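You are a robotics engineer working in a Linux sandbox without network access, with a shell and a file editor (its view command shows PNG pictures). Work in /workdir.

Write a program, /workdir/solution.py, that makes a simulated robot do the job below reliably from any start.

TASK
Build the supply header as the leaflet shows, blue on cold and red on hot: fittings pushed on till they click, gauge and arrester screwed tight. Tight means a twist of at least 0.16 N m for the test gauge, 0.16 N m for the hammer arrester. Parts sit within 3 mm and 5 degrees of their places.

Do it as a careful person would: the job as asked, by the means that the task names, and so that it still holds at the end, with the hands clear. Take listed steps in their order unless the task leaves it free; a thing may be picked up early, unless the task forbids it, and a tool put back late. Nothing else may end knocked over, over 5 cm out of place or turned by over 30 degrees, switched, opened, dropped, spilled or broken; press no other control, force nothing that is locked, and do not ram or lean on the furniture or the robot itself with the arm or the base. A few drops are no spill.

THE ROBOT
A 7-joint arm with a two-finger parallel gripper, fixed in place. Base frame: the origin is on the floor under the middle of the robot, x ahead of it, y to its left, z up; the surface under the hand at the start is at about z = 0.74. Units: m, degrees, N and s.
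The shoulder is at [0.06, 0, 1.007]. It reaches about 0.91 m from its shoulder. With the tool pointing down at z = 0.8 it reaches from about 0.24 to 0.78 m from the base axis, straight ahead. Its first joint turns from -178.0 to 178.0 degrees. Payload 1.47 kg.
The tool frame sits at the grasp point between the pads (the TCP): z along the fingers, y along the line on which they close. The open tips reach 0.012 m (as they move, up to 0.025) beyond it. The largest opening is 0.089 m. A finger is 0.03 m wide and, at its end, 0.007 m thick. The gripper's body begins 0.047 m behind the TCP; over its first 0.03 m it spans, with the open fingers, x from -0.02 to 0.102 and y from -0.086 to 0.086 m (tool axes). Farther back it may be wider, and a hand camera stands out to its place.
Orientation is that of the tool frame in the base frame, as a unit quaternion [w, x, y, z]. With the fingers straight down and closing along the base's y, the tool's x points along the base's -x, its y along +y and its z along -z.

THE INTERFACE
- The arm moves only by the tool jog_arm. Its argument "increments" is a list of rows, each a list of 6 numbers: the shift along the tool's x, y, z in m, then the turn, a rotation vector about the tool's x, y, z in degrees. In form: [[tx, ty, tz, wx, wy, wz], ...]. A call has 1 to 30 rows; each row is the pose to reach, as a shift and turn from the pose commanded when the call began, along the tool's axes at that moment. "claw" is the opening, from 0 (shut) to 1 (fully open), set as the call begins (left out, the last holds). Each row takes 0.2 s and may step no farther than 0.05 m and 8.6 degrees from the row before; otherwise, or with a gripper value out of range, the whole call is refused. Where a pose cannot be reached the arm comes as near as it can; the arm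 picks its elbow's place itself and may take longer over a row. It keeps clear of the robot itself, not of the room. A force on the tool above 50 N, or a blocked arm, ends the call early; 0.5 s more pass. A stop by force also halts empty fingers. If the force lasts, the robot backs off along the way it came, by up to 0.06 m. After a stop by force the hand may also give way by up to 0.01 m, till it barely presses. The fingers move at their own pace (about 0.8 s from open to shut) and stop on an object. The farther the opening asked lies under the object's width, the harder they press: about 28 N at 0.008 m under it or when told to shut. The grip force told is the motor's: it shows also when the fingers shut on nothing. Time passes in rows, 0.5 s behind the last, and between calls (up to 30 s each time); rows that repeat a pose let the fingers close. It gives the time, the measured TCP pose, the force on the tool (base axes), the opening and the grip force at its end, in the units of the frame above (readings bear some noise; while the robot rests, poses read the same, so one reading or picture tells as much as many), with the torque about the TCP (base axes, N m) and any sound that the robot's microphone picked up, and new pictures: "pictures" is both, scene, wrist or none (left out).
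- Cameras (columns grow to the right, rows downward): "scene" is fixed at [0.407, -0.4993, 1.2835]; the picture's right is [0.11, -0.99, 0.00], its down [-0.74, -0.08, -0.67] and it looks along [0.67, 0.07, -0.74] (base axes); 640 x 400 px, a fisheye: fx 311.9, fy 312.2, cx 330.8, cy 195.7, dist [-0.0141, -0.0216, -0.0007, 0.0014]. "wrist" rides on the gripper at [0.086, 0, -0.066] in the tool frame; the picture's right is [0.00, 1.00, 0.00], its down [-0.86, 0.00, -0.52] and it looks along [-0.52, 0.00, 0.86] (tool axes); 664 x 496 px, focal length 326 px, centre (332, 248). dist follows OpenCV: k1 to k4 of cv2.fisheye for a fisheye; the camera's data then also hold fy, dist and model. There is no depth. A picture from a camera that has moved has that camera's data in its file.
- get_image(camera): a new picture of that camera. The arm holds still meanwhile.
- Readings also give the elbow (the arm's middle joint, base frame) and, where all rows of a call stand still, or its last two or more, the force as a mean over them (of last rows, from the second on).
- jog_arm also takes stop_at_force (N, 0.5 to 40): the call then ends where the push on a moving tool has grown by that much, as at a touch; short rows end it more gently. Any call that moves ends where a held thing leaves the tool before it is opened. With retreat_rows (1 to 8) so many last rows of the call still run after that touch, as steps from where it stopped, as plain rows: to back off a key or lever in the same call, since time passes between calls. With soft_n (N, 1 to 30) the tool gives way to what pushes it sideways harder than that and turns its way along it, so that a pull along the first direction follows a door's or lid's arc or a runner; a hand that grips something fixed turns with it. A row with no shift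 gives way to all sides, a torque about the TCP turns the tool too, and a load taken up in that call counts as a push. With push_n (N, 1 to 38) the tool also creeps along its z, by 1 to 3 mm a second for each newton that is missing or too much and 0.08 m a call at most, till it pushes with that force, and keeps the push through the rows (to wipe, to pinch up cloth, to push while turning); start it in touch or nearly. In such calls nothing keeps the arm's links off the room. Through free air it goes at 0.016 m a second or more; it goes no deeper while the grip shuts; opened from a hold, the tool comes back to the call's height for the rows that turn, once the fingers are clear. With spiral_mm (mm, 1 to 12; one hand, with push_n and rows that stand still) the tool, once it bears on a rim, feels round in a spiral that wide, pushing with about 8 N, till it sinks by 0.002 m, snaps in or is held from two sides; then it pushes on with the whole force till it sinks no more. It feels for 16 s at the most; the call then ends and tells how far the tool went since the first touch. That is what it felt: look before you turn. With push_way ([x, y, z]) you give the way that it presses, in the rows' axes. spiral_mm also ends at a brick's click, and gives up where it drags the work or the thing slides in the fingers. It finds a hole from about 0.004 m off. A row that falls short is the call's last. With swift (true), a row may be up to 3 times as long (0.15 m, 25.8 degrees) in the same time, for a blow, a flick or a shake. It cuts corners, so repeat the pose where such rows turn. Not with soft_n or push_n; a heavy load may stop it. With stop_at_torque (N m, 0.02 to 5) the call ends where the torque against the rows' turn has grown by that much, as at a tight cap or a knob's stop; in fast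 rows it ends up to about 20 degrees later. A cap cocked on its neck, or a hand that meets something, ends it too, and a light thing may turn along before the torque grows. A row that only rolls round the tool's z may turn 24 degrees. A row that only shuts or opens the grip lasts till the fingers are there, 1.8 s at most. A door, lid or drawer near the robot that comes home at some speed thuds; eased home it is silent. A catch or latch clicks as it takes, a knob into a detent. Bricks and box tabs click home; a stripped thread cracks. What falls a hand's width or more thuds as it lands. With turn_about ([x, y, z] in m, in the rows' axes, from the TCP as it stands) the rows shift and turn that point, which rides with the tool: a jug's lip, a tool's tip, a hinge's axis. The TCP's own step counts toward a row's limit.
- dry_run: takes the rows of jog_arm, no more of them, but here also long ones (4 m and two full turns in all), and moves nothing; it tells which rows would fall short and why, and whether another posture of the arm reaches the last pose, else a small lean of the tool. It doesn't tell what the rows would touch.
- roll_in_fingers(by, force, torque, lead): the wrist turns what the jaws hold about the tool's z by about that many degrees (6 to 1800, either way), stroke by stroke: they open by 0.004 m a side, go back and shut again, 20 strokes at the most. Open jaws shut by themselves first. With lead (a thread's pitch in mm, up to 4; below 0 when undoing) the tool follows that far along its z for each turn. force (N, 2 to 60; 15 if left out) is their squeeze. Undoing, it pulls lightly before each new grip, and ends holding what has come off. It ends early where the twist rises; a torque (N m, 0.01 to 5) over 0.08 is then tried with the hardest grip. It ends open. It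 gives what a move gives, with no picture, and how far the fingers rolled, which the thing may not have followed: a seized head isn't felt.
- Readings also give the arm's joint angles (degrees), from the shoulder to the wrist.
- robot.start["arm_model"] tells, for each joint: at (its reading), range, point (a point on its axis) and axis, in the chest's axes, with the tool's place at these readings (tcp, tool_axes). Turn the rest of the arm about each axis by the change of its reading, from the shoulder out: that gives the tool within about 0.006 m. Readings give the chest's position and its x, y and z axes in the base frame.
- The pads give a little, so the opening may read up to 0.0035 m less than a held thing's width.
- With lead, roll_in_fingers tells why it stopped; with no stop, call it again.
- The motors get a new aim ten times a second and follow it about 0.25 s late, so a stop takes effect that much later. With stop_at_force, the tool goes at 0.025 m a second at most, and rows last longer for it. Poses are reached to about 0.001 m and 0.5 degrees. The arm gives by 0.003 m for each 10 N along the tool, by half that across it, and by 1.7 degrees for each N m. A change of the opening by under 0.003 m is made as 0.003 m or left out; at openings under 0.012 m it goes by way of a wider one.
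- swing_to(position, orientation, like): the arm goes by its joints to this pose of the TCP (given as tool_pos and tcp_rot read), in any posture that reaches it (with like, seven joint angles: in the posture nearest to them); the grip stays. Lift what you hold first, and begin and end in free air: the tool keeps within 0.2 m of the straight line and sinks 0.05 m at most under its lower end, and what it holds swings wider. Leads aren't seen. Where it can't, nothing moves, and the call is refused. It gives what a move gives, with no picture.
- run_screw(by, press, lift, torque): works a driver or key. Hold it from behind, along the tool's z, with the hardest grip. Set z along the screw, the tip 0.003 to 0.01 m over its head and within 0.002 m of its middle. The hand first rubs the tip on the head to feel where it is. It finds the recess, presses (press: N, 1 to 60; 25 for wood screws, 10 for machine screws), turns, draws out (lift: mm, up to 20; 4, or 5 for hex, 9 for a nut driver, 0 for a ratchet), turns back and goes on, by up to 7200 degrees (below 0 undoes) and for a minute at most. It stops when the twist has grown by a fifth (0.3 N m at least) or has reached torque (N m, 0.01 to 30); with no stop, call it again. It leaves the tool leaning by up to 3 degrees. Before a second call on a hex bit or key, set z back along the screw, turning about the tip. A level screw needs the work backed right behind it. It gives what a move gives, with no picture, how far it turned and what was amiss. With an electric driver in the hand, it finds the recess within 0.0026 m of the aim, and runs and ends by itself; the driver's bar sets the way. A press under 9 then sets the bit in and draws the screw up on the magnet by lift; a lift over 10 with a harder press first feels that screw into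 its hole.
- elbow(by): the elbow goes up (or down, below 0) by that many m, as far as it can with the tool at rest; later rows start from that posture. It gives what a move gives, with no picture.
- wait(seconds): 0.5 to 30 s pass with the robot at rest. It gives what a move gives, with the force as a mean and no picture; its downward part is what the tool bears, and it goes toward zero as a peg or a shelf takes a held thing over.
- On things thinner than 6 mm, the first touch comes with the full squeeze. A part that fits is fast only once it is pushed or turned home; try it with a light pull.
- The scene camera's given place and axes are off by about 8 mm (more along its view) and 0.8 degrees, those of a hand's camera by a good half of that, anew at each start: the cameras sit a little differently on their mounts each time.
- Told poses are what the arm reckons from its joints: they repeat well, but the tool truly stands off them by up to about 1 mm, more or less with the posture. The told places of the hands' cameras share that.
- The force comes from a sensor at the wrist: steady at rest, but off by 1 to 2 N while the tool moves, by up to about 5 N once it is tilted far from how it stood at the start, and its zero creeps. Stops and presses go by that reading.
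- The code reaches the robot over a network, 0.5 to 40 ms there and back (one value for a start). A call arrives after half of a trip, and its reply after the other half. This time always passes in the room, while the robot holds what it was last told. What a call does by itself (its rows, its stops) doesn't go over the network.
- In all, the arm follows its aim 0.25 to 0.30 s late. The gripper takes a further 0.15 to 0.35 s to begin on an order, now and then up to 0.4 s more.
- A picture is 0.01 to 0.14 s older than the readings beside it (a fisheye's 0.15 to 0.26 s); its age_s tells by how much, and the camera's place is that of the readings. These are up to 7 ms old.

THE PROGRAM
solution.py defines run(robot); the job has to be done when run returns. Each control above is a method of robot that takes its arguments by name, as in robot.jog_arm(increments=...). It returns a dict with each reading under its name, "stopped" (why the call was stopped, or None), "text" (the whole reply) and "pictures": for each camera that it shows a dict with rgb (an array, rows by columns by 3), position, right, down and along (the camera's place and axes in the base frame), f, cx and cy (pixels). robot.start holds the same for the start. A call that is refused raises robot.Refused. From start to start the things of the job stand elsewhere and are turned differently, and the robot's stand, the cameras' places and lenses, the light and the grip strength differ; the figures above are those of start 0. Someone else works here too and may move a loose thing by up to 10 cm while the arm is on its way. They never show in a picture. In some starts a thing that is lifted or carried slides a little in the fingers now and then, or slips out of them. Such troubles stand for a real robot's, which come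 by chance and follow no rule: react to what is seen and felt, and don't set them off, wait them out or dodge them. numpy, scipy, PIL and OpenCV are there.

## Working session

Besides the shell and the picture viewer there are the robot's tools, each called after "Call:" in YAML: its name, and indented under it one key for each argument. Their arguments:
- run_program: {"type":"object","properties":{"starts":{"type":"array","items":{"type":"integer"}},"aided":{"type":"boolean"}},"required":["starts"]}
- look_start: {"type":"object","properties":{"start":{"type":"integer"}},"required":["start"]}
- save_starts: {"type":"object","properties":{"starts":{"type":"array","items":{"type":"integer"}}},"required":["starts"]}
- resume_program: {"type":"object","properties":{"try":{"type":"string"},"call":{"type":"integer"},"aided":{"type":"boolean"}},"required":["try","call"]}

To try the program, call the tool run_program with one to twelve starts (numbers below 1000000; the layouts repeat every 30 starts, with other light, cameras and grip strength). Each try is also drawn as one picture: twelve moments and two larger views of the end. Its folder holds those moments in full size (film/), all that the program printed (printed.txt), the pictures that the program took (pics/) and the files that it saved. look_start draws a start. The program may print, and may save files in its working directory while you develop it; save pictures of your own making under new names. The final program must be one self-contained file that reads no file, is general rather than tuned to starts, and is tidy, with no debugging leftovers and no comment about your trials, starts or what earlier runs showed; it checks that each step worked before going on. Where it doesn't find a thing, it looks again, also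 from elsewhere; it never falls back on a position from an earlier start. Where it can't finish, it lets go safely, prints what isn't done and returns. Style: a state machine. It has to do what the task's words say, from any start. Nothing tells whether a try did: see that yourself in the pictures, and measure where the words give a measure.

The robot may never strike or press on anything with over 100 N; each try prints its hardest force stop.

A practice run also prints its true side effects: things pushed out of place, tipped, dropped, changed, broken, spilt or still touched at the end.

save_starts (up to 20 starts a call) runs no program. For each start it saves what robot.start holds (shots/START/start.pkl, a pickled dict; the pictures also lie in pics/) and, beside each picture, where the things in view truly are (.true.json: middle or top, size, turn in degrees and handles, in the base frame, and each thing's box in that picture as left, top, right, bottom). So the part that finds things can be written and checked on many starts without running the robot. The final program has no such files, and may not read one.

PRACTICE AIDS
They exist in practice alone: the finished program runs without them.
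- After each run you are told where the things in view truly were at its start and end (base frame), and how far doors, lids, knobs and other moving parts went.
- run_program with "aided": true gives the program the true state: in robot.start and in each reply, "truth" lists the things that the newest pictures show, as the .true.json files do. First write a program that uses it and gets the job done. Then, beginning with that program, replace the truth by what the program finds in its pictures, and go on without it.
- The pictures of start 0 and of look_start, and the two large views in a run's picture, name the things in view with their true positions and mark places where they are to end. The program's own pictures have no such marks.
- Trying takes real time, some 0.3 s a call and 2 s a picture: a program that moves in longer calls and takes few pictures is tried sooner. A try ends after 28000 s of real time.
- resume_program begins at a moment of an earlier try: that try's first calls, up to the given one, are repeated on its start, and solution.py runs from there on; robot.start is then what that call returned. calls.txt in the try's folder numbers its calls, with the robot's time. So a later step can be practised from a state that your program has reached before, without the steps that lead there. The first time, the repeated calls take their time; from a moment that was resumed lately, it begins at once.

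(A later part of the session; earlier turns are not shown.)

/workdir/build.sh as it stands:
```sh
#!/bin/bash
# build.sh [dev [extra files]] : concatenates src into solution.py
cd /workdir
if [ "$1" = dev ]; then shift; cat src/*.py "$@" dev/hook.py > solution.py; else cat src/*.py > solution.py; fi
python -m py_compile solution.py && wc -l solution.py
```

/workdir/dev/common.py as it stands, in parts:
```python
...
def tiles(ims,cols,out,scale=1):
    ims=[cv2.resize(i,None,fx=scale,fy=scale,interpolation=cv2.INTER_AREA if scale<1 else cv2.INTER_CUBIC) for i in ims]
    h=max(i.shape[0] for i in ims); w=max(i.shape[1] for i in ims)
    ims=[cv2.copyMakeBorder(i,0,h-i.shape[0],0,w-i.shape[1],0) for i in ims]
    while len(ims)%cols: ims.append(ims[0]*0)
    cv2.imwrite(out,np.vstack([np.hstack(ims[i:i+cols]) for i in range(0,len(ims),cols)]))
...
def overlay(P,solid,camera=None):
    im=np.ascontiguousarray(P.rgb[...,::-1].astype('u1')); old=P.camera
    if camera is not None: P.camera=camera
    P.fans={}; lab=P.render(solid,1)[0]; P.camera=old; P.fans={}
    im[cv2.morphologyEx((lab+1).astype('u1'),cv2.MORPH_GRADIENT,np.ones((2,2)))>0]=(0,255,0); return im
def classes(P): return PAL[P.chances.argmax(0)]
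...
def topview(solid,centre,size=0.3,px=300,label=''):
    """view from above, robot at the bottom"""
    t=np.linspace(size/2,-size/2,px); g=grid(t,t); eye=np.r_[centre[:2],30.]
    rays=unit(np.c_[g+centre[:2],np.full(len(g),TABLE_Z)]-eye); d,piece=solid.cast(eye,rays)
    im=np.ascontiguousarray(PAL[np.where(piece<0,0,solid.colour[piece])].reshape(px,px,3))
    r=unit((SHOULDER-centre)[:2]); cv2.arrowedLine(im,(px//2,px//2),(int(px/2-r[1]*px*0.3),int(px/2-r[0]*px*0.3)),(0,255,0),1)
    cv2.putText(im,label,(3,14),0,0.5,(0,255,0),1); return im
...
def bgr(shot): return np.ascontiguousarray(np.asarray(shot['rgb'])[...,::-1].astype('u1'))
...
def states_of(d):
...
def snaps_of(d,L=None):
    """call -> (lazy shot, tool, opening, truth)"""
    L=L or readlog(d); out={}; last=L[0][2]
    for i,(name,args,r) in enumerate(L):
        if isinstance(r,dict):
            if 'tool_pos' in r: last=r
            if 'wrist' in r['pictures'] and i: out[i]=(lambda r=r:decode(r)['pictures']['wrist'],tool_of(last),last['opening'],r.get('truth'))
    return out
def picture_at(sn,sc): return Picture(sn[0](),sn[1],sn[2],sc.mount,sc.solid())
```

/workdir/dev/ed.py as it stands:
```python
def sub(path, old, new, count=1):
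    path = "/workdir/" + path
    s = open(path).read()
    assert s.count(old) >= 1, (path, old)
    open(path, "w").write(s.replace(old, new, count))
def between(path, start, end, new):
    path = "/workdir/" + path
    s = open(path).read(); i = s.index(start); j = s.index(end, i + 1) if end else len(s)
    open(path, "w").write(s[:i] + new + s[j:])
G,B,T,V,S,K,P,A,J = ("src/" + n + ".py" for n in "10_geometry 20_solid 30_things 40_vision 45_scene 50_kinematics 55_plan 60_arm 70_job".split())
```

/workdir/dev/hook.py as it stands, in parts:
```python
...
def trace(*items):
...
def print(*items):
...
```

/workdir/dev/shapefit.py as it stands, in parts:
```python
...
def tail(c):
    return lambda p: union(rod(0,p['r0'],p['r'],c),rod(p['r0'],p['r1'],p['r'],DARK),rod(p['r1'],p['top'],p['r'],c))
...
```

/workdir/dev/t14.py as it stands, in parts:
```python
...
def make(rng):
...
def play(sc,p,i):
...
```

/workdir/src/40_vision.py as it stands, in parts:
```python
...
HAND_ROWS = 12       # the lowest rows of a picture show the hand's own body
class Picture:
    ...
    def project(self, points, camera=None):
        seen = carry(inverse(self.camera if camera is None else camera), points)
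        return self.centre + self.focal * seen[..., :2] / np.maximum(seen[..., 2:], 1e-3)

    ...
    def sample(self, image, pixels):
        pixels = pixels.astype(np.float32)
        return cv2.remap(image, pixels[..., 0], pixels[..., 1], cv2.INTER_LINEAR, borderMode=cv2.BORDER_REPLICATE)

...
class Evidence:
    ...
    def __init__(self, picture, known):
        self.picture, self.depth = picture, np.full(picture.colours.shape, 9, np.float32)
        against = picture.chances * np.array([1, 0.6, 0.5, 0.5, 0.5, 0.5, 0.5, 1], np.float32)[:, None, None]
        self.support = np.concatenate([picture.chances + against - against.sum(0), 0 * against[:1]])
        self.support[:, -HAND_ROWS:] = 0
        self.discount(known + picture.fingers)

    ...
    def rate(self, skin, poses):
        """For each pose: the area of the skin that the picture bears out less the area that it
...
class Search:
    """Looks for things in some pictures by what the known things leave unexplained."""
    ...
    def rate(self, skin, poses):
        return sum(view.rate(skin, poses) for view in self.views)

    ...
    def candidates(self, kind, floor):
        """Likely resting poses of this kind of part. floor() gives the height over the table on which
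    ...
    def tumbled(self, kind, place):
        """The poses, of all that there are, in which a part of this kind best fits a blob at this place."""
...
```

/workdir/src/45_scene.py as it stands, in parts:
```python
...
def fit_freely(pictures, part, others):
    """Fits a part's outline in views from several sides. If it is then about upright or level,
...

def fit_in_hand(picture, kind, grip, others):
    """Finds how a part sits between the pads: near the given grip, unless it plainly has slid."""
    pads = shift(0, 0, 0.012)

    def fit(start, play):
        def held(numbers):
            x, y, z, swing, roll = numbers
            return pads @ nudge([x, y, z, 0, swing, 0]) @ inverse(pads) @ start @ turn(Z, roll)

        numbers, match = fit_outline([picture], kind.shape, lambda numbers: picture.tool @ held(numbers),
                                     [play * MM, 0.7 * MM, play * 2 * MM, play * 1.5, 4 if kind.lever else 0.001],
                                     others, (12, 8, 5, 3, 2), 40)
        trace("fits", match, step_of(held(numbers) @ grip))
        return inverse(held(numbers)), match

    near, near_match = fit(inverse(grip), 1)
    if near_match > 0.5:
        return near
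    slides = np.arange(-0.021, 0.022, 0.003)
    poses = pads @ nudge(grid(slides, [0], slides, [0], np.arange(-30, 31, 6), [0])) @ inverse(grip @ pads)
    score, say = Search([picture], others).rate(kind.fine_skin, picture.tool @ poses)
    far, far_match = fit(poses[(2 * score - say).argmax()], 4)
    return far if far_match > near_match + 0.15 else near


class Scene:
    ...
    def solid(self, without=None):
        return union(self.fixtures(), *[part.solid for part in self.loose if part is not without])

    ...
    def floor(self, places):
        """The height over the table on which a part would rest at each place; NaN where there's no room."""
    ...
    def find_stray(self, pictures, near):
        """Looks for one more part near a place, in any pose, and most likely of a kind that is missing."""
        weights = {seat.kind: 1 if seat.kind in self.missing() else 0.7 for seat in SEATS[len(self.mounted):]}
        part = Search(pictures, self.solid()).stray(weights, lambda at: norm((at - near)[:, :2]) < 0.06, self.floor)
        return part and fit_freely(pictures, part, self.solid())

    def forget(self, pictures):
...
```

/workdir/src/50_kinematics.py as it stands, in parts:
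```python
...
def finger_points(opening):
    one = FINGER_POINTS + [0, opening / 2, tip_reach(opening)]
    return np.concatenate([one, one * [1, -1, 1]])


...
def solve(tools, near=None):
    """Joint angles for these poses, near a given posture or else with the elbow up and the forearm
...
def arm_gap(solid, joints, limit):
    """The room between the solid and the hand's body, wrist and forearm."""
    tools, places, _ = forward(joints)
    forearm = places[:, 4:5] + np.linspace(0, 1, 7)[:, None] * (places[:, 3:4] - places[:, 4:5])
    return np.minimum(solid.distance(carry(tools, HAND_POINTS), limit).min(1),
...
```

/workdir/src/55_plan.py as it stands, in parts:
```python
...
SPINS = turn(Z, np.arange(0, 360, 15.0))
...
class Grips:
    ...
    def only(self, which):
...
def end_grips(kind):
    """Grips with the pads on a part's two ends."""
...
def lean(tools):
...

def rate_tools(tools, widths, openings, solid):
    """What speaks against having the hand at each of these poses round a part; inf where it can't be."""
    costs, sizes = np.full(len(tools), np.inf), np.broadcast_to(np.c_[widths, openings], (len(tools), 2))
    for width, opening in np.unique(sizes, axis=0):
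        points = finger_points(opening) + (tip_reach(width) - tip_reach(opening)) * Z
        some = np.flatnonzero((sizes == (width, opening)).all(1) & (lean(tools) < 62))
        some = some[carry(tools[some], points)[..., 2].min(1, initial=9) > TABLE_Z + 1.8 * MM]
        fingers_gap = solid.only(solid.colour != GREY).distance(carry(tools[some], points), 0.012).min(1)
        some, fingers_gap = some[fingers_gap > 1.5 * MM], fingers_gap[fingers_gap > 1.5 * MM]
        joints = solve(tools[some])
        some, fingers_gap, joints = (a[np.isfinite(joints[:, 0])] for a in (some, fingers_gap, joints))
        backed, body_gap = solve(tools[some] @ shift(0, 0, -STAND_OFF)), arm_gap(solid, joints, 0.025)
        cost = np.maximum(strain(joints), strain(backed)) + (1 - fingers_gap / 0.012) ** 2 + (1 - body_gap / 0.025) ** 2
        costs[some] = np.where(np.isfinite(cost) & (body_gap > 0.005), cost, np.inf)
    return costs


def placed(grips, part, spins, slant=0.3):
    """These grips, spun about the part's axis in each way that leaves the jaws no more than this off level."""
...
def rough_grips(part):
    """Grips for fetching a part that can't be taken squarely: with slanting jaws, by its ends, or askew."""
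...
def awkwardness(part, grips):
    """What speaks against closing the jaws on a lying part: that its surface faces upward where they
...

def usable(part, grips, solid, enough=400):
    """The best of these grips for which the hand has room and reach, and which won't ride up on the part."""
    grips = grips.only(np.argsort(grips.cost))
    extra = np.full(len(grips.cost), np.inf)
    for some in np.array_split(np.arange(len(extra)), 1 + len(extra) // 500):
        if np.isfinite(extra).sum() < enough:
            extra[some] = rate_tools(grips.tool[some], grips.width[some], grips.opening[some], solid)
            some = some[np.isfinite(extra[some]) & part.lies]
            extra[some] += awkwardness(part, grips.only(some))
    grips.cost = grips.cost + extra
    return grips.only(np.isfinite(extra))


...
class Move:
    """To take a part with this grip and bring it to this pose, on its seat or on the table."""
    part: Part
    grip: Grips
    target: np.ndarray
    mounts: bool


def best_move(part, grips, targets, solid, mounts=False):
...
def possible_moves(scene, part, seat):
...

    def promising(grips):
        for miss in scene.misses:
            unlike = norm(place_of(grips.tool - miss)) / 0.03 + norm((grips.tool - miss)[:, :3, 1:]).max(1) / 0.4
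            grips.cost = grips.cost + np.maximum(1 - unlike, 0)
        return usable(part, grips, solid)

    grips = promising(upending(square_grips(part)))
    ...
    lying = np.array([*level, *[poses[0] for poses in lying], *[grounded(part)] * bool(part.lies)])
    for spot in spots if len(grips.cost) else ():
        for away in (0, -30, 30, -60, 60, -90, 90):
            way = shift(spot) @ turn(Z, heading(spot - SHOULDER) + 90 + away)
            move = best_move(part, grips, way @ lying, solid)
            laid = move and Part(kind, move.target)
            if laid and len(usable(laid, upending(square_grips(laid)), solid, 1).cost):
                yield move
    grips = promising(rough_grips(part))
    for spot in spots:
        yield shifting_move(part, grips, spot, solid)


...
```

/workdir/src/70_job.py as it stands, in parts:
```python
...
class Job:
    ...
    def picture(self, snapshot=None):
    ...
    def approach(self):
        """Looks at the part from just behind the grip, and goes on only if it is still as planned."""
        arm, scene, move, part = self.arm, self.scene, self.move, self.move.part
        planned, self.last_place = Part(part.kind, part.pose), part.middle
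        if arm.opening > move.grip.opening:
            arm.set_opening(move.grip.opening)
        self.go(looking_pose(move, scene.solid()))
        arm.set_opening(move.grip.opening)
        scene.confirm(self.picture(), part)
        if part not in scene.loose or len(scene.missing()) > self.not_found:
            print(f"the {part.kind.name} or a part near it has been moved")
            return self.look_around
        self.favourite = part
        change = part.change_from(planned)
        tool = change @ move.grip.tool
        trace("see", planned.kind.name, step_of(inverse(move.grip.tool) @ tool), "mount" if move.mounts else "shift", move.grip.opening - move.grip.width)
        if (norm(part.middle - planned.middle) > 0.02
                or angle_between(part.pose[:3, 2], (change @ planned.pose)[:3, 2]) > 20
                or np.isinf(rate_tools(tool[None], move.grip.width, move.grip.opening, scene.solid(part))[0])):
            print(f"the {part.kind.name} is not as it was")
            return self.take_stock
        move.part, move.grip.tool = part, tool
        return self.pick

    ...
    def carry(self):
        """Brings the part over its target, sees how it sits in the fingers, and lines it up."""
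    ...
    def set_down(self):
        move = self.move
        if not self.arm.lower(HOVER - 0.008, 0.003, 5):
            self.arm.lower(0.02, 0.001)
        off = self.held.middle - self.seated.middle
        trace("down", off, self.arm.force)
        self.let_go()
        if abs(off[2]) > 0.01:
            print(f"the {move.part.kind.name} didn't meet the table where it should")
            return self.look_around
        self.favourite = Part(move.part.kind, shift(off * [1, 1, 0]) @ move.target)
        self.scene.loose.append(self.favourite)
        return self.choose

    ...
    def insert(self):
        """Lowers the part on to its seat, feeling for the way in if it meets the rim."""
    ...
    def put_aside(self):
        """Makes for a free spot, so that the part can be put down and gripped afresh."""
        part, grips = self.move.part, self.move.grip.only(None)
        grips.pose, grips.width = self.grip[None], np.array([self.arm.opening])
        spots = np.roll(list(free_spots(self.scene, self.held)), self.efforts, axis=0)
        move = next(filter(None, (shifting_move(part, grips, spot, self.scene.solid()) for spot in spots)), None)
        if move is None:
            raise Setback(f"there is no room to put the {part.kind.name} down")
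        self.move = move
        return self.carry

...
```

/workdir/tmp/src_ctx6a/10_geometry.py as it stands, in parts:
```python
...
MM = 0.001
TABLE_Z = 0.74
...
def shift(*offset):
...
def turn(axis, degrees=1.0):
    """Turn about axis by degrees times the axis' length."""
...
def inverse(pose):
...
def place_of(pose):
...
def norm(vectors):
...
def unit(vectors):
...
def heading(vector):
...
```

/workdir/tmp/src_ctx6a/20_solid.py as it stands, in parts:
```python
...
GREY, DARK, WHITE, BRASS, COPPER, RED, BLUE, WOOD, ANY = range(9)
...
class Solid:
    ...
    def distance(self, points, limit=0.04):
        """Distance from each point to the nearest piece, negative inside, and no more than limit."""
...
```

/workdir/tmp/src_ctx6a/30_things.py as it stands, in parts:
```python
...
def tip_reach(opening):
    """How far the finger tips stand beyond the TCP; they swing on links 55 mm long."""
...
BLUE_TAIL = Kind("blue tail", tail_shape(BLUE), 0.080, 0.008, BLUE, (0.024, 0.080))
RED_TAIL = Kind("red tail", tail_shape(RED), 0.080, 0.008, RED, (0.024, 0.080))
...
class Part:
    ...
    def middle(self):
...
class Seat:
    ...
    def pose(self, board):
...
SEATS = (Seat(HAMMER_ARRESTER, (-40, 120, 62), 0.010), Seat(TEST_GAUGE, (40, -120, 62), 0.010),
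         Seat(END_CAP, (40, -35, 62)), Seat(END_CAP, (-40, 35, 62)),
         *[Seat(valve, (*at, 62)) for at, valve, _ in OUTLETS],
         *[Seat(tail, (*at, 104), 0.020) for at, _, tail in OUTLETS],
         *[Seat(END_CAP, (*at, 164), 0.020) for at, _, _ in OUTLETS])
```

```bash
cd /workdir/dev; export OMP_NUM_THREADS=1 OPENBLAS_NUM_THREADS=1; cat > t11.py <<'E'
# t11.py run:call:x,y,z ... : overlays of the stray search
from common import *
ims=[]
def crop(P,at,im,h=70):
    c=P.project(np.array([at]))[0].astype(int).clip(0,P.size); return cv2.copyMakeBorder(im,h,h,h,h,0)[c[1]:c[1]+2*h,c[0]:c[0]+2*h]
for a in sys.argv[1:]:
    r,call,at=a.split(':'); at=np.array(eval(at)); d=f'/workdir/runs/{r}'; SN=snaps_of(d); ST=states_of(d); ids=[i for i in SN if i<=int(call)][-4:]; sc=ST[ids[-1]].scene
    P=[picture_at(SN[i],sc) for i in ids]; part=sc.find_stray(P,at); print(r,part and (part.kind.name,part.middle,part.tilt))
    ims+=[crop(p,at,overlay(p,part.solid) if part else bgr({'rgb':p.rgb})) for p in P]+[crop(p,at,classes(p)) for p in P[1:3]]
tiles(ims,6,'/workdir/tmp/a.png',1.25)
E
python t11.py 020_start30:698:0.857,0.084,0.748 020_start40:648:0.708,0.228,0.748 020_start34:2131:0.563,0.588,0.761 020_start34:322:$(grep -h "^\[322\] inspect" ../runs/020_start34/trace.txt | sed 's/.*array(\[//; s/\]).*//; s/ //g') 020_start35:184:$(grep -h "^\[184\] inspect" ../runs/020_start35/trace.txt | sed 's/.*array(\[//; s/\]).*//; s/ //g')
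```

```text
020_start30 ('blue tail', array([0.8576, 0.0832, 0.7478]), np.float64(89.99999999999999))
020_start40 ('blue tail', array([0.7076, 0.2281, 0.7478]), np.float64(89.99999999999999))
020_start34 None
020_start34 ('hammer arrester', array([0.5222, 0.0647, 0.7546]), np.float64(89.99999999999999))
020_start35 ('test gauge', array([0.4238, 0.6325, 0.7607]), np.float64(59.46310327145629))
```

View /workdir/tmp/a.png

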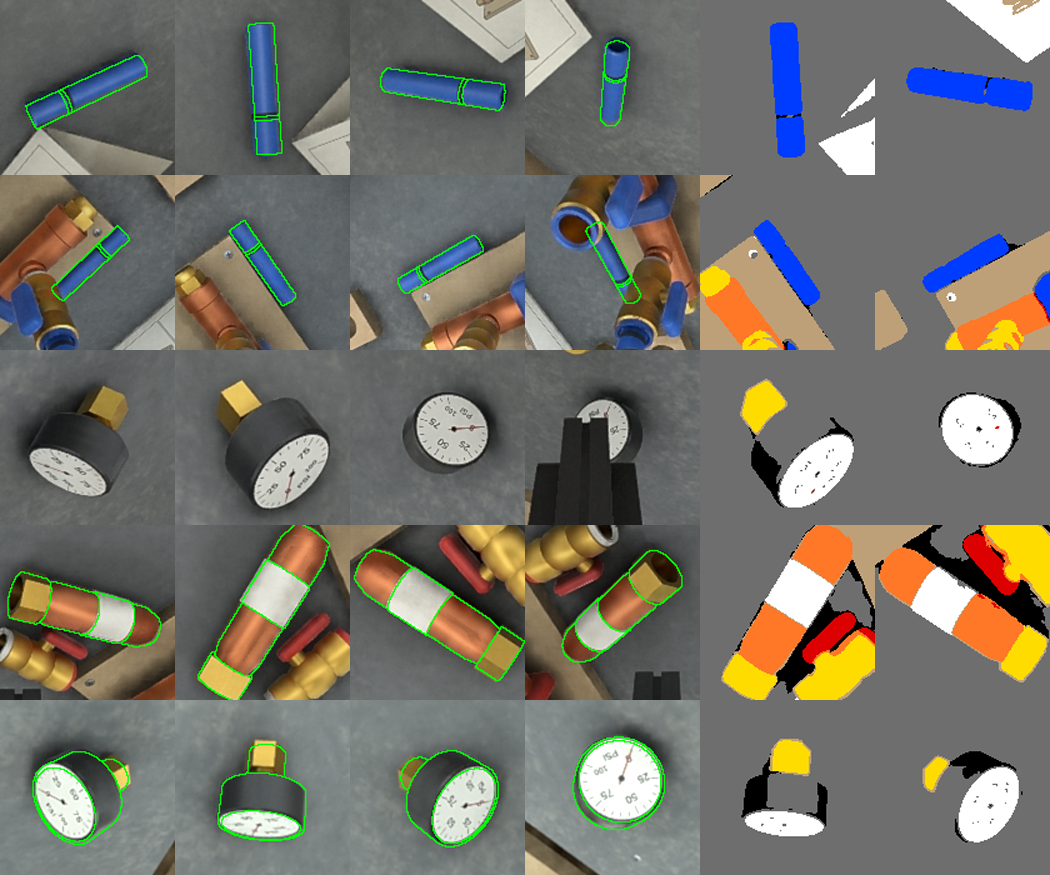

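```bash
cd /workdir/dev; export OMP_NUM_THREADS=1 OPENBLAS_NUM_THREADS=1; cat > /tmp/e.py <<'E'
import sys; sys.path.insert(0,'/workdir/dev')
from ed import *
sub(V,"        self.support[:, -HAND_ROWS:] = 0\n","        self.support[DARK] += 0.7 * picture.chances[GREY]        # well lit, a dark thing is as grey as the table\n        self.support[:, -HAND_ROWS:] = 0\n")
E
python /tmp/e.py; python t11.py 020_start34:2131:0.563,0.588,0.761 020_start34:2165:0.563,0.588,0.761 020_start37:201:0.797,-0.087,0.752 020_start34:176:0.859,0.284,0.754; python t4.py $(seq 0 14) > /tmp/a.txt & python t4.py $(seq 15 29) > /tmp/b.txt; wait; cat /tmp/a.txt /tmp/b.txt | sed 's/\[[^]]*\] \[[^]]*\] \[[^]]*\] \[[^]]*\]//' 
```

```text
020_start34 ('test gauge', array([0.5636, 0.5879, 0.7601]), np.float64(62.77888764746917))
020_start34 ('test gauge', array([0.5637, 0.5876, 0.7603]), np.float64(63.36393783949534))
020_start37 ('end cap', array([ 0.799 , -0.0884,  0.7525]), np.float64(89.99999999999999))
020_start34 ('end cap', array([0.8591, 0.284 , 0.7537]), np.float64(180.0))
0 True True  [3.5 1.5] []
1 True True  [3.  1.5] []
2 True True  0 [ 0.6  2.9  4.7 12. ] [3.1 2. ] []
3 True True  [3.3 3. ] []
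4 True True  [3.4 2.5] []
5 True True  [2.6 1.5] []
6 True True  [2.2 1.5] []
7 True True  [2.5 1. ] []
8 True True  [2.5 1. ] []
9 True True  0 [ 0.6  2.7  4.4 11.4] [1.9 1.5] []
10 True True  [2.5 1. ] []
11 True True  1 [ 0.5  2.1  4.  10.4] [3.3 2.5] []
12 True True  0 [0.4 1.8 3.3 8.1] [2.1 1.5] []
13 True True  [2.2 1. ] []
14 True True  [2.3 1. ] []
15 True True  0 [0.6 1.9 3.6 8.3] [2.3 1.5] []
16 True True  [3.4 2. ] []
17 True True  0 [0.5 2.1 3.7 9.3] [2.8 1.5] []
18 True True  [2.7 2.5] []
19 True True  [2.7 1. ] []
20 True True  [2.3 2. ] []
21 True True  [2.7 2. ] []
22 True True  [3.6 1. ] []
23 True True  [2.3 1. ] []
24 True True  [3.6 2. ] []
25 True True  [2.2 1.5] []
26 True True  [4. 4.] []
27 True True  1 [0.6 2.6 4.3 8.5] [2.8 1.5] []
28 True True  [2.7 1. ] []
29 True True  [2.3 1. ] []
```

```bash
cd /workdir/dev; export OMP_NUM_THREADS=1 OPENBLAS_NUM_THREADS=1; cat > t20.py <<'E'
# planner on logged states: t20.py run:call (state at the first picture after call; the part found last)
import sys; A=sys.argv[1:]; sys.argv=['',1,0]
from t14 import *
for a in A:
    r,call=a.split(':'); ST=states_of(f'/workdir/runs/{r}'); st=ST[min([i for i in ST if i>int(call)] or [max(ST)])]; sc=st.scene; p=sc.loose[-1]; t0=time.time()
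    i=[j for j in range(len(sc.mounted),16) if SEATS[j].kind is p.kind][0]
    print(a,p.kind.name,p.middle.round(3),round(p.tilt),len(sc.mounted),play(sc,p,i),'%.0fs'%(time.time()-t0),flush=True)
E
python t20.py 020_start30:698 020_start40:648 020_start37:1099 020_start54:575 > /tmp/a.txt; python t7.py $(seq 0 14) >> /tmp/a.txt & python t7.py $(seq 15 29) > /tmp/b.txt; wait; cat /tmp/a.txt /tmp/b.txt | cut -c1-260 | awk 'NR<=4 || /FAIL|LOOP|NO|tight/ {print; next} {print $1,$2,NF-2}' | tr '\n' ';'
```

```text
020_start30:698 blue tail [0.858 0.083 0.748] 90 8 ['45_', '30^', '0>'] 0s;020_start40:648 blue tail [0.708 0.228 0.748] 90 9 ['FAIL'] 28s;020_start37:1099 blue tail [0.723 0.086 0.748] 90 9 ['0_', '30^', '0>'] 1s;020_start54:575 blue valve [0.433 0.392 0.753] 90 5 ['15_', '30^', '0>'] 1s;0 19 25;1 14 25;2 30 25;3 22 23;4 23 28;5 46 27;6 17 23;7 37 A30^60 A0>0 tight G0>0 c0>0 c0>0 v3e_3 v38s10_38 v30^60 v0>0 v30^60 v0>0 v30^60 v0>0 v0_0 v30^60 v0>0 t15>15 t15>15 t15>15 t15>15 c0>0 c0>0 c15>15 c0>0;8 30 26;9 17 26;10 19 24;11 18 23;12 23 PARK c15^15 A30^60 A0>0 G0>0 c15>15 c0>0 v0_0 v30^60 v0>0 v30^60 v0>0 v30^60 v0>0 v15_15 v30^60 v0>0 t30>30p10 t30>30 t0>0 t0>0 tight c15>15p10 c0>0 c15>15 c45^45 c0>0;13 20 25;14 30 24;15 29 22;16 15 24;17 18 24;18 16 23;19 19 A32_30 A30^60 A0>0 G0>0 c15>15 tight c15>15 v30_30 v4e_4 v0_0 v30^60 LOOP v0>0 v0_0 v30^60 v0>0 v30^60 v0>0 t30>30p10 t30>30 t0>0 t0>0 c0>0p10 c0>0 c0>0 c15>15;20 15 24;21 20 26;22 19 27;23 16 23;24 23 27;25 17 23;26 32 24;27 22 26;28 23 28;29 25 25;
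```

```bash
cd /workdir/dev; export OMP_NUM_THREADS=1 OPENBLAS_NUM_THREADS=1; cat > t21.py <<'E'
from common import *
ST=states_of('/workdir/runs/020_start40'); st=ST[min([i for i in ST if i>648] or [max(ST)])]; sc=st.scene; p=sc.loose[-1]; solid=sc.solid(p)
print(carry(inverse(sc.board),p.middle[None]),(inverse(sc.board)@p.pose)[:3,2])
cv2.imwrite('/workdir/tmp/a.png',topview(sc.solid(),p.middle,0.3,450))
for name,g in (('end',placed(end_grips(p.kind),p,SPINS[:1])),('rough',rough_grips(p))):
    ok=lean(g.tool)<62; g=g.only(ok); pts=np.array([carry(t,finger_points(o)+(tip_reach(w)-tip_reach(o))*Z) for t,o,w in zip(g.tool,g.opening,g.width)])
    a=pts[...,2].min(1)>TABLE_Z+0.0018; fg=solid.only(solid.colour!=GREY).distance(pts,0.012).min(1); b=a&(fg>0.0015); q=solve(g.tool[b]); r=np.isfinite(q[:,0])
    print(name,len(a),a.sum(),b.sum(),r.sum(),fg[a].max())
    if r.any():
        bg=arm_gap(solid,q[r],0.025); aw=awkwardness(p,g.only(b).only(r)); print('body',(bg>0.005).sum(),bg.max(),'awk',np.isfinite(aw).sum(),(np.isfinite(aw)&(bg>0.005)).sum(),bg[np.isfinite(aw)].max(initial=-1))
E
python t21.py
```

```text
[[0.0981 0.1381 0.0078]] [ 0.0133 -0.9999  0.    ]
end 952 302 120 36 0.008242216752517642
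body 0 0.004373681059956475 awk 36 0 0.004373681059956475
rough 125918 8996 768 133 0.008242216752517642
body 0 0.004373681059956475 awk 68 0 0.004373681059956475
```

View /workdir/tmp/a.png

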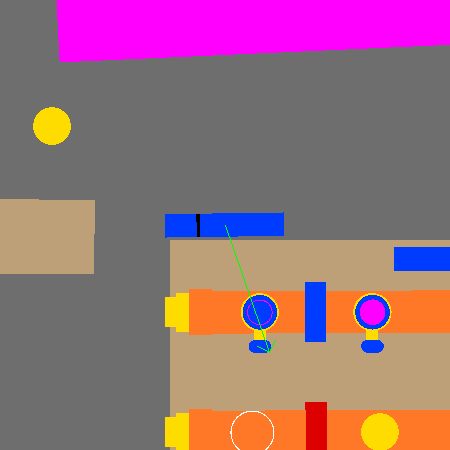

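```bash
cd /workdir/dev; export OMP_NUM_THREADS=1 OPENBLAS_NUM_THREADS=1; cat > /tmp/e.py <<'E'
import sys; sys.path.insert(0,'/workdir/dev')
from ed import *
sub(P,"def rate_tools(tools, widths, openings, solid):","def rate_tools(tools, widths, openings, solid, room=0.005):")
sub(P,"(body_gap > 0.005), cost","(body_gap > room), cost")
sub(P,"def usable(part, grips, solid, enough=400):","def usable(part, grips, solid, enough=400, room=0.005):")
sub(P,"grips.opening[some], solid)\n","grips.opening[some], solid, room)\n")
sub(P,"    def promising(grips):","    def promising(grips, room=0.005):")
sub(P,"return usable(part, grips, solid)\n","return usable(part, grips, solid, room=room)\n")
sub(P,"promising(rough_grips(part))","promising(rough_grips(part), 0.002)")
sub(J,"move.grip.opening, scene.solid(part))[0])):","move.grip.opening, scene.solid(part), MM)[0])):")
sub(P,'''    for width, opening in np.unique(sizes, axis=0):
''','''    for width, opening in np.unique(sizes, axis=0):
''')
E
python /tmp/e.py; python t20.py 020_start40:648; python - <<'E'
import sys; sys.argv=['',1,0]
from t14 import *
for seed,t in ((1,5),(2,1),(2,8),(2,24),(1,0),(1,57),(2,20),(2,39),(2,55)):
    n,i,sc,p,_,_=make(np.random.default_rng([seed,t])); t0=time.time(); print(seed,t,play(sc,p,i),round(time.time()-t0))
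E
(python mock.py 3 1 0.15 0.05 > /tmp/a.txt 2>&1 &  python mock.py 17 2 0.15 0.05 > /tmp/b.txt 2>&1 &) ; sleep 400; cat /tmp/a.txt /tmp/b.txt
```

```text
020_start40:648 blue tail [0.708 0.228 0.748] 90 9 ['0e_', '30^', '0>'] 14s
1 5 ['FAIL'] 12
2 1 ['FAIL'] 11
2 8 ['FAIL'] 10
2 24 ['FAIL'] 10
1 0 ['FAIL'] 16
1 57 ['FAIL'] 20
2 20 ['FAIL'] 18
2 39 ['FAIL'] 19
2 55 ['FAIL'] 17
3 1 on 16 clicked 14 calls 675 183s drops 4 ## the header is built
17 2 on 9 clicked 7 calls 578 281s drops 5 ## not mounted: blue tail, red tail, red tail, end cap, end cap, end cap, end cap
```

```bash
cd /workdir; tail -42 tmp/mock17_2.txt | cut -c1-170
```

```text
touch 0.001 [0, 0, 0]
top 0.001 0.0 [0, 0, 0]
push [0, 0, 0] 0
push [0, 0, 0] 1
## 9: the blue tail is on 
confirm 1.0 0.938
see blue tail [-0.001, -0.0, 0.0, 0.0, 0.0, 0.0] mount 0.012
grip 0.015 0.016 0.0 [0, 0, 0]
fits 0.947 [0.0, 0.0, 0.0, 0.0, -0.001, -0.0]
>> lands blue tail [0.715, 0.019, 0.779] 180
## the part has left the fingers 
top -0.007 0.0 [0, 0, 0]
## the blue tail has fallen off 
free 1.0 [0.0, -0.0, -0.0, -0.002, -0.027, -0.018] [0.715, 0.019, 0.78] 0.027
inspect blue tail [0.715, 0.019, 0.78] 0.0 4 ('blue tail', array([0.7155, 0.0192, 0.78  ]), 0)
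around []
confirm 1.0 0.968
see blue tail [0.0, 0.0, -0.0, -0.0, -0.0, 0.0] mount 0.012
grip 0.015 0.016 15.0 [0, 0, 0]
fits 0.758 [-0.0, 0.0, 0.0, -0.0, 0.095, -0.0]
touch -0.003 [0, 0, 0]
top -0.007 0.0 [0, 0, 0]
## the blue tail has fallen off 
around ['blue tail']
inspect blue tail [0.651, -0.071, 0.867] 84.054 4 None
around ['blue tail']
around ['blue tail']
around ['blue tail']
## no blue tail is within reach 
around ['blue tail']
inspect blue tail [0.65, -0.077, 0.88] 21.918 4 None
around ['blue tail']
around ['blue tail']
around ['blue tail']
## no blue tail is within reach 
around ['blue tail']
inspect blue tail [0.651, -0.079, 0.867] 112.038 4 None
around ['blue tail']
around ['blue tail']
around ['blue tail']
## no blue tail is within reach 
## not mounted: blue tail, red tail, red tail, end cap, end cap, end cap, end cap 
```

```bash
cd /workdir/dev; export OMP_NUM_THREADS=1 OPENBLAS_NUM_THREADS=1; cat > t22.py <<'E'
from common import *
for r,call,at in (('020_start30',698,[0.857,0.084,0.748]),('020_start40',648,[0.708,0.228,0.748]),('020_start37',1099,[0.723,0.086,0.748])):
    d=f'/workdir/runs/{r}'; SN=snaps_of(d); ST=states_of(d); ids=[i for i in SN if i<=call][-4:]; sc=ST[ids[-1]].scene
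    P=[picture_at(SN[i],sc) for i in ids]; part=sc.find_stray(P,np.array(at)); k=part.kind; se=Search(P,sc.solid())
    both=np.array([part.pose,part.pose@shift(0,0,0.0792)@turn(X,180)])
    print(r,(se.rate(k.fine_skin,both)*1e6).round().tolist(),(se.rate(k.finest_skin,both)*1e6).round().tolist())
    print([ (round(se.rate(k.fine_skin,c.pose[None])[0,0]*1e6),round(heading(c.pose[:3,2]))) for c in se.candidates(k,lambda s:np.where(norm((s-at)[:,:2])<0.06,sc.floor(s),np.nan))])
    print([ (round(se.rate(k.fine_skin,c.pose[None])[0,0]*1e6),round(heading(c.pose[:3,2]))) for c in se.tumbled(k,np.array(at))])
E
python t22.py
```

```text
020_start30 [[3844.0, 3743.0], [4178.0, 4159.0]] [[3841.0, 3772.0], [4173.0, 4169.0]]
[(3900, 43), (3798, 43), (3352, -136)]
[(3942, -134), (4051, 42), (4070, 45), (3954, -135), (4104, 43), (4126, 44)]
020_start40 [[3654.0, 3641.0], [3943.0, 3920.0]] [[3655.0, 3631.0], [3930.0, 3926.0]]
[(3684, -90), (3096, 90), (3102, -88)]
[(3646, -88), (3617, 90), (3617, 90), (3616, -90), (3620, -89), (3620, 91)]
020_start37 [[3224.0, 3184.0], [3407.0, 3402.0]] [[3224.0, 3184.0], [3408.0, 3395.0]]
[(3215, -66), (3251, 114), (2208, 113)]
[(3191, -67), (3243, 114), (3200, 112), (3196, -66), (3189, -67), (3238, 112)]
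```

```bash
cd /workdir/dev; export OMP_NUM_THREADS=1 OPENBLAS_NUM_THREADS=1; cat > /tmp/e.py <<'E'
import sys; sys.path.insert(0,'/workdir/dev')
from ed import *
sub(S,'def fit_in_hand','''def ring_shows(pictures, tail):
    """How much darker than its surroundings a tail is where its ring should be."""
    axis, total = carry(tail.pose, np.outer(np.arange(0.015, 0.029, 0.0005), Z)), 0
    for picture in pictures:
        facing = np.cross(np.cross(tail.pose[:3, 2], place_of(picture.camera) - axis), tail.pose[:3, 2])
        line = picture.sample(picture.rgb, picture.project(axis + tail.kind.radius * unit(facing))[None])[0].max(1)
        total += 1 - line.min() / (min(line[0], line[-1]) + 1)
    return total


def fit_in_hand''')
sub(S,'''        return part and fit_freely(pictures, part, self.solid())
''','''        part = part and fit_freely(pictures, part, self.solid())
        if part and part.kind in (BLUE_TAIL, RED_TAIL):
            turned = Part(part.kind, part.pose @ shift(0, 0, part.kind.length) @ turn(X, 180))
            trace("ring", ring_shows(pictures, part), ring_shows(pictures, turned))
            return max(part, turned, key=lambda tail: ring_shows(pictures, tail) + 0.2 * tail.pose[2, 2])
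        return part
''')
sub(P,"    mounts: bool\n","    mounts: bool\n    in_doubt: bool = False       # whether the part is to be looked at afresh once it is down\n")
sub(J,'''        if abs(off[2]) > 0.01:
            print(f"the {move.part.kind.name} didn't meet the table where it should")
            return self.look_around
''','''        if move.in_doubt or abs(off[2]) > 0.01:
            return self.look_around
''')
sub(J,"        self.move = move\n        return self.carry","        self.move, move.in_doubt = move, True\n        return self.carry")
E
python /tmp/e.py; cat > t22.py <<'E'
from common import *
S.trace=lambda *a: a[0]=='ring' and print(a)
for r,call,at in (('020_start30',698,[0.857,0.084,0.748]),('020_start40',648,[0.708,0.228,0.748]),('020_start37',1099,[0.723,0.086,0.748]),('020_start42',454,None)):
    d=f'/workdir/runs/{r}'; SN=snaps_of(d); ST=states_of(d); ids=[i for i in SN if i<=call][-4:]; sc=ST[ids[-1]].scene
    if at is None: at=ST[min(i for i in ST if i>call)].scene.loose[-1].middle
    P=[picture_at(SN[i],sc) for i in ids]; part=sc.find_stray(P,np.array(at)); print(part.kind.name,part.pose[:3,2])
E
python t22.py; cd ..; ./build.sh dev
```

```text
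('ring', np.float32(2.4930062), np.float32(0.049349725))
blue tail [0.7226 0.6913 0.    ]
('ring', np.float32(1.9633663), np.float32(0.03742808))
blue tail [ 0.0158 -0.9999  0.    ]
('ring', np.float32(0.46368325), np.float32(1.7309116))
blue tail [ 0.4112 -0.9116 -0.    ]
('ring', np.float32(1.6109297), np.float32(0.09018445))
blue tail [0. 0. 1.]
1930 solution.py
```

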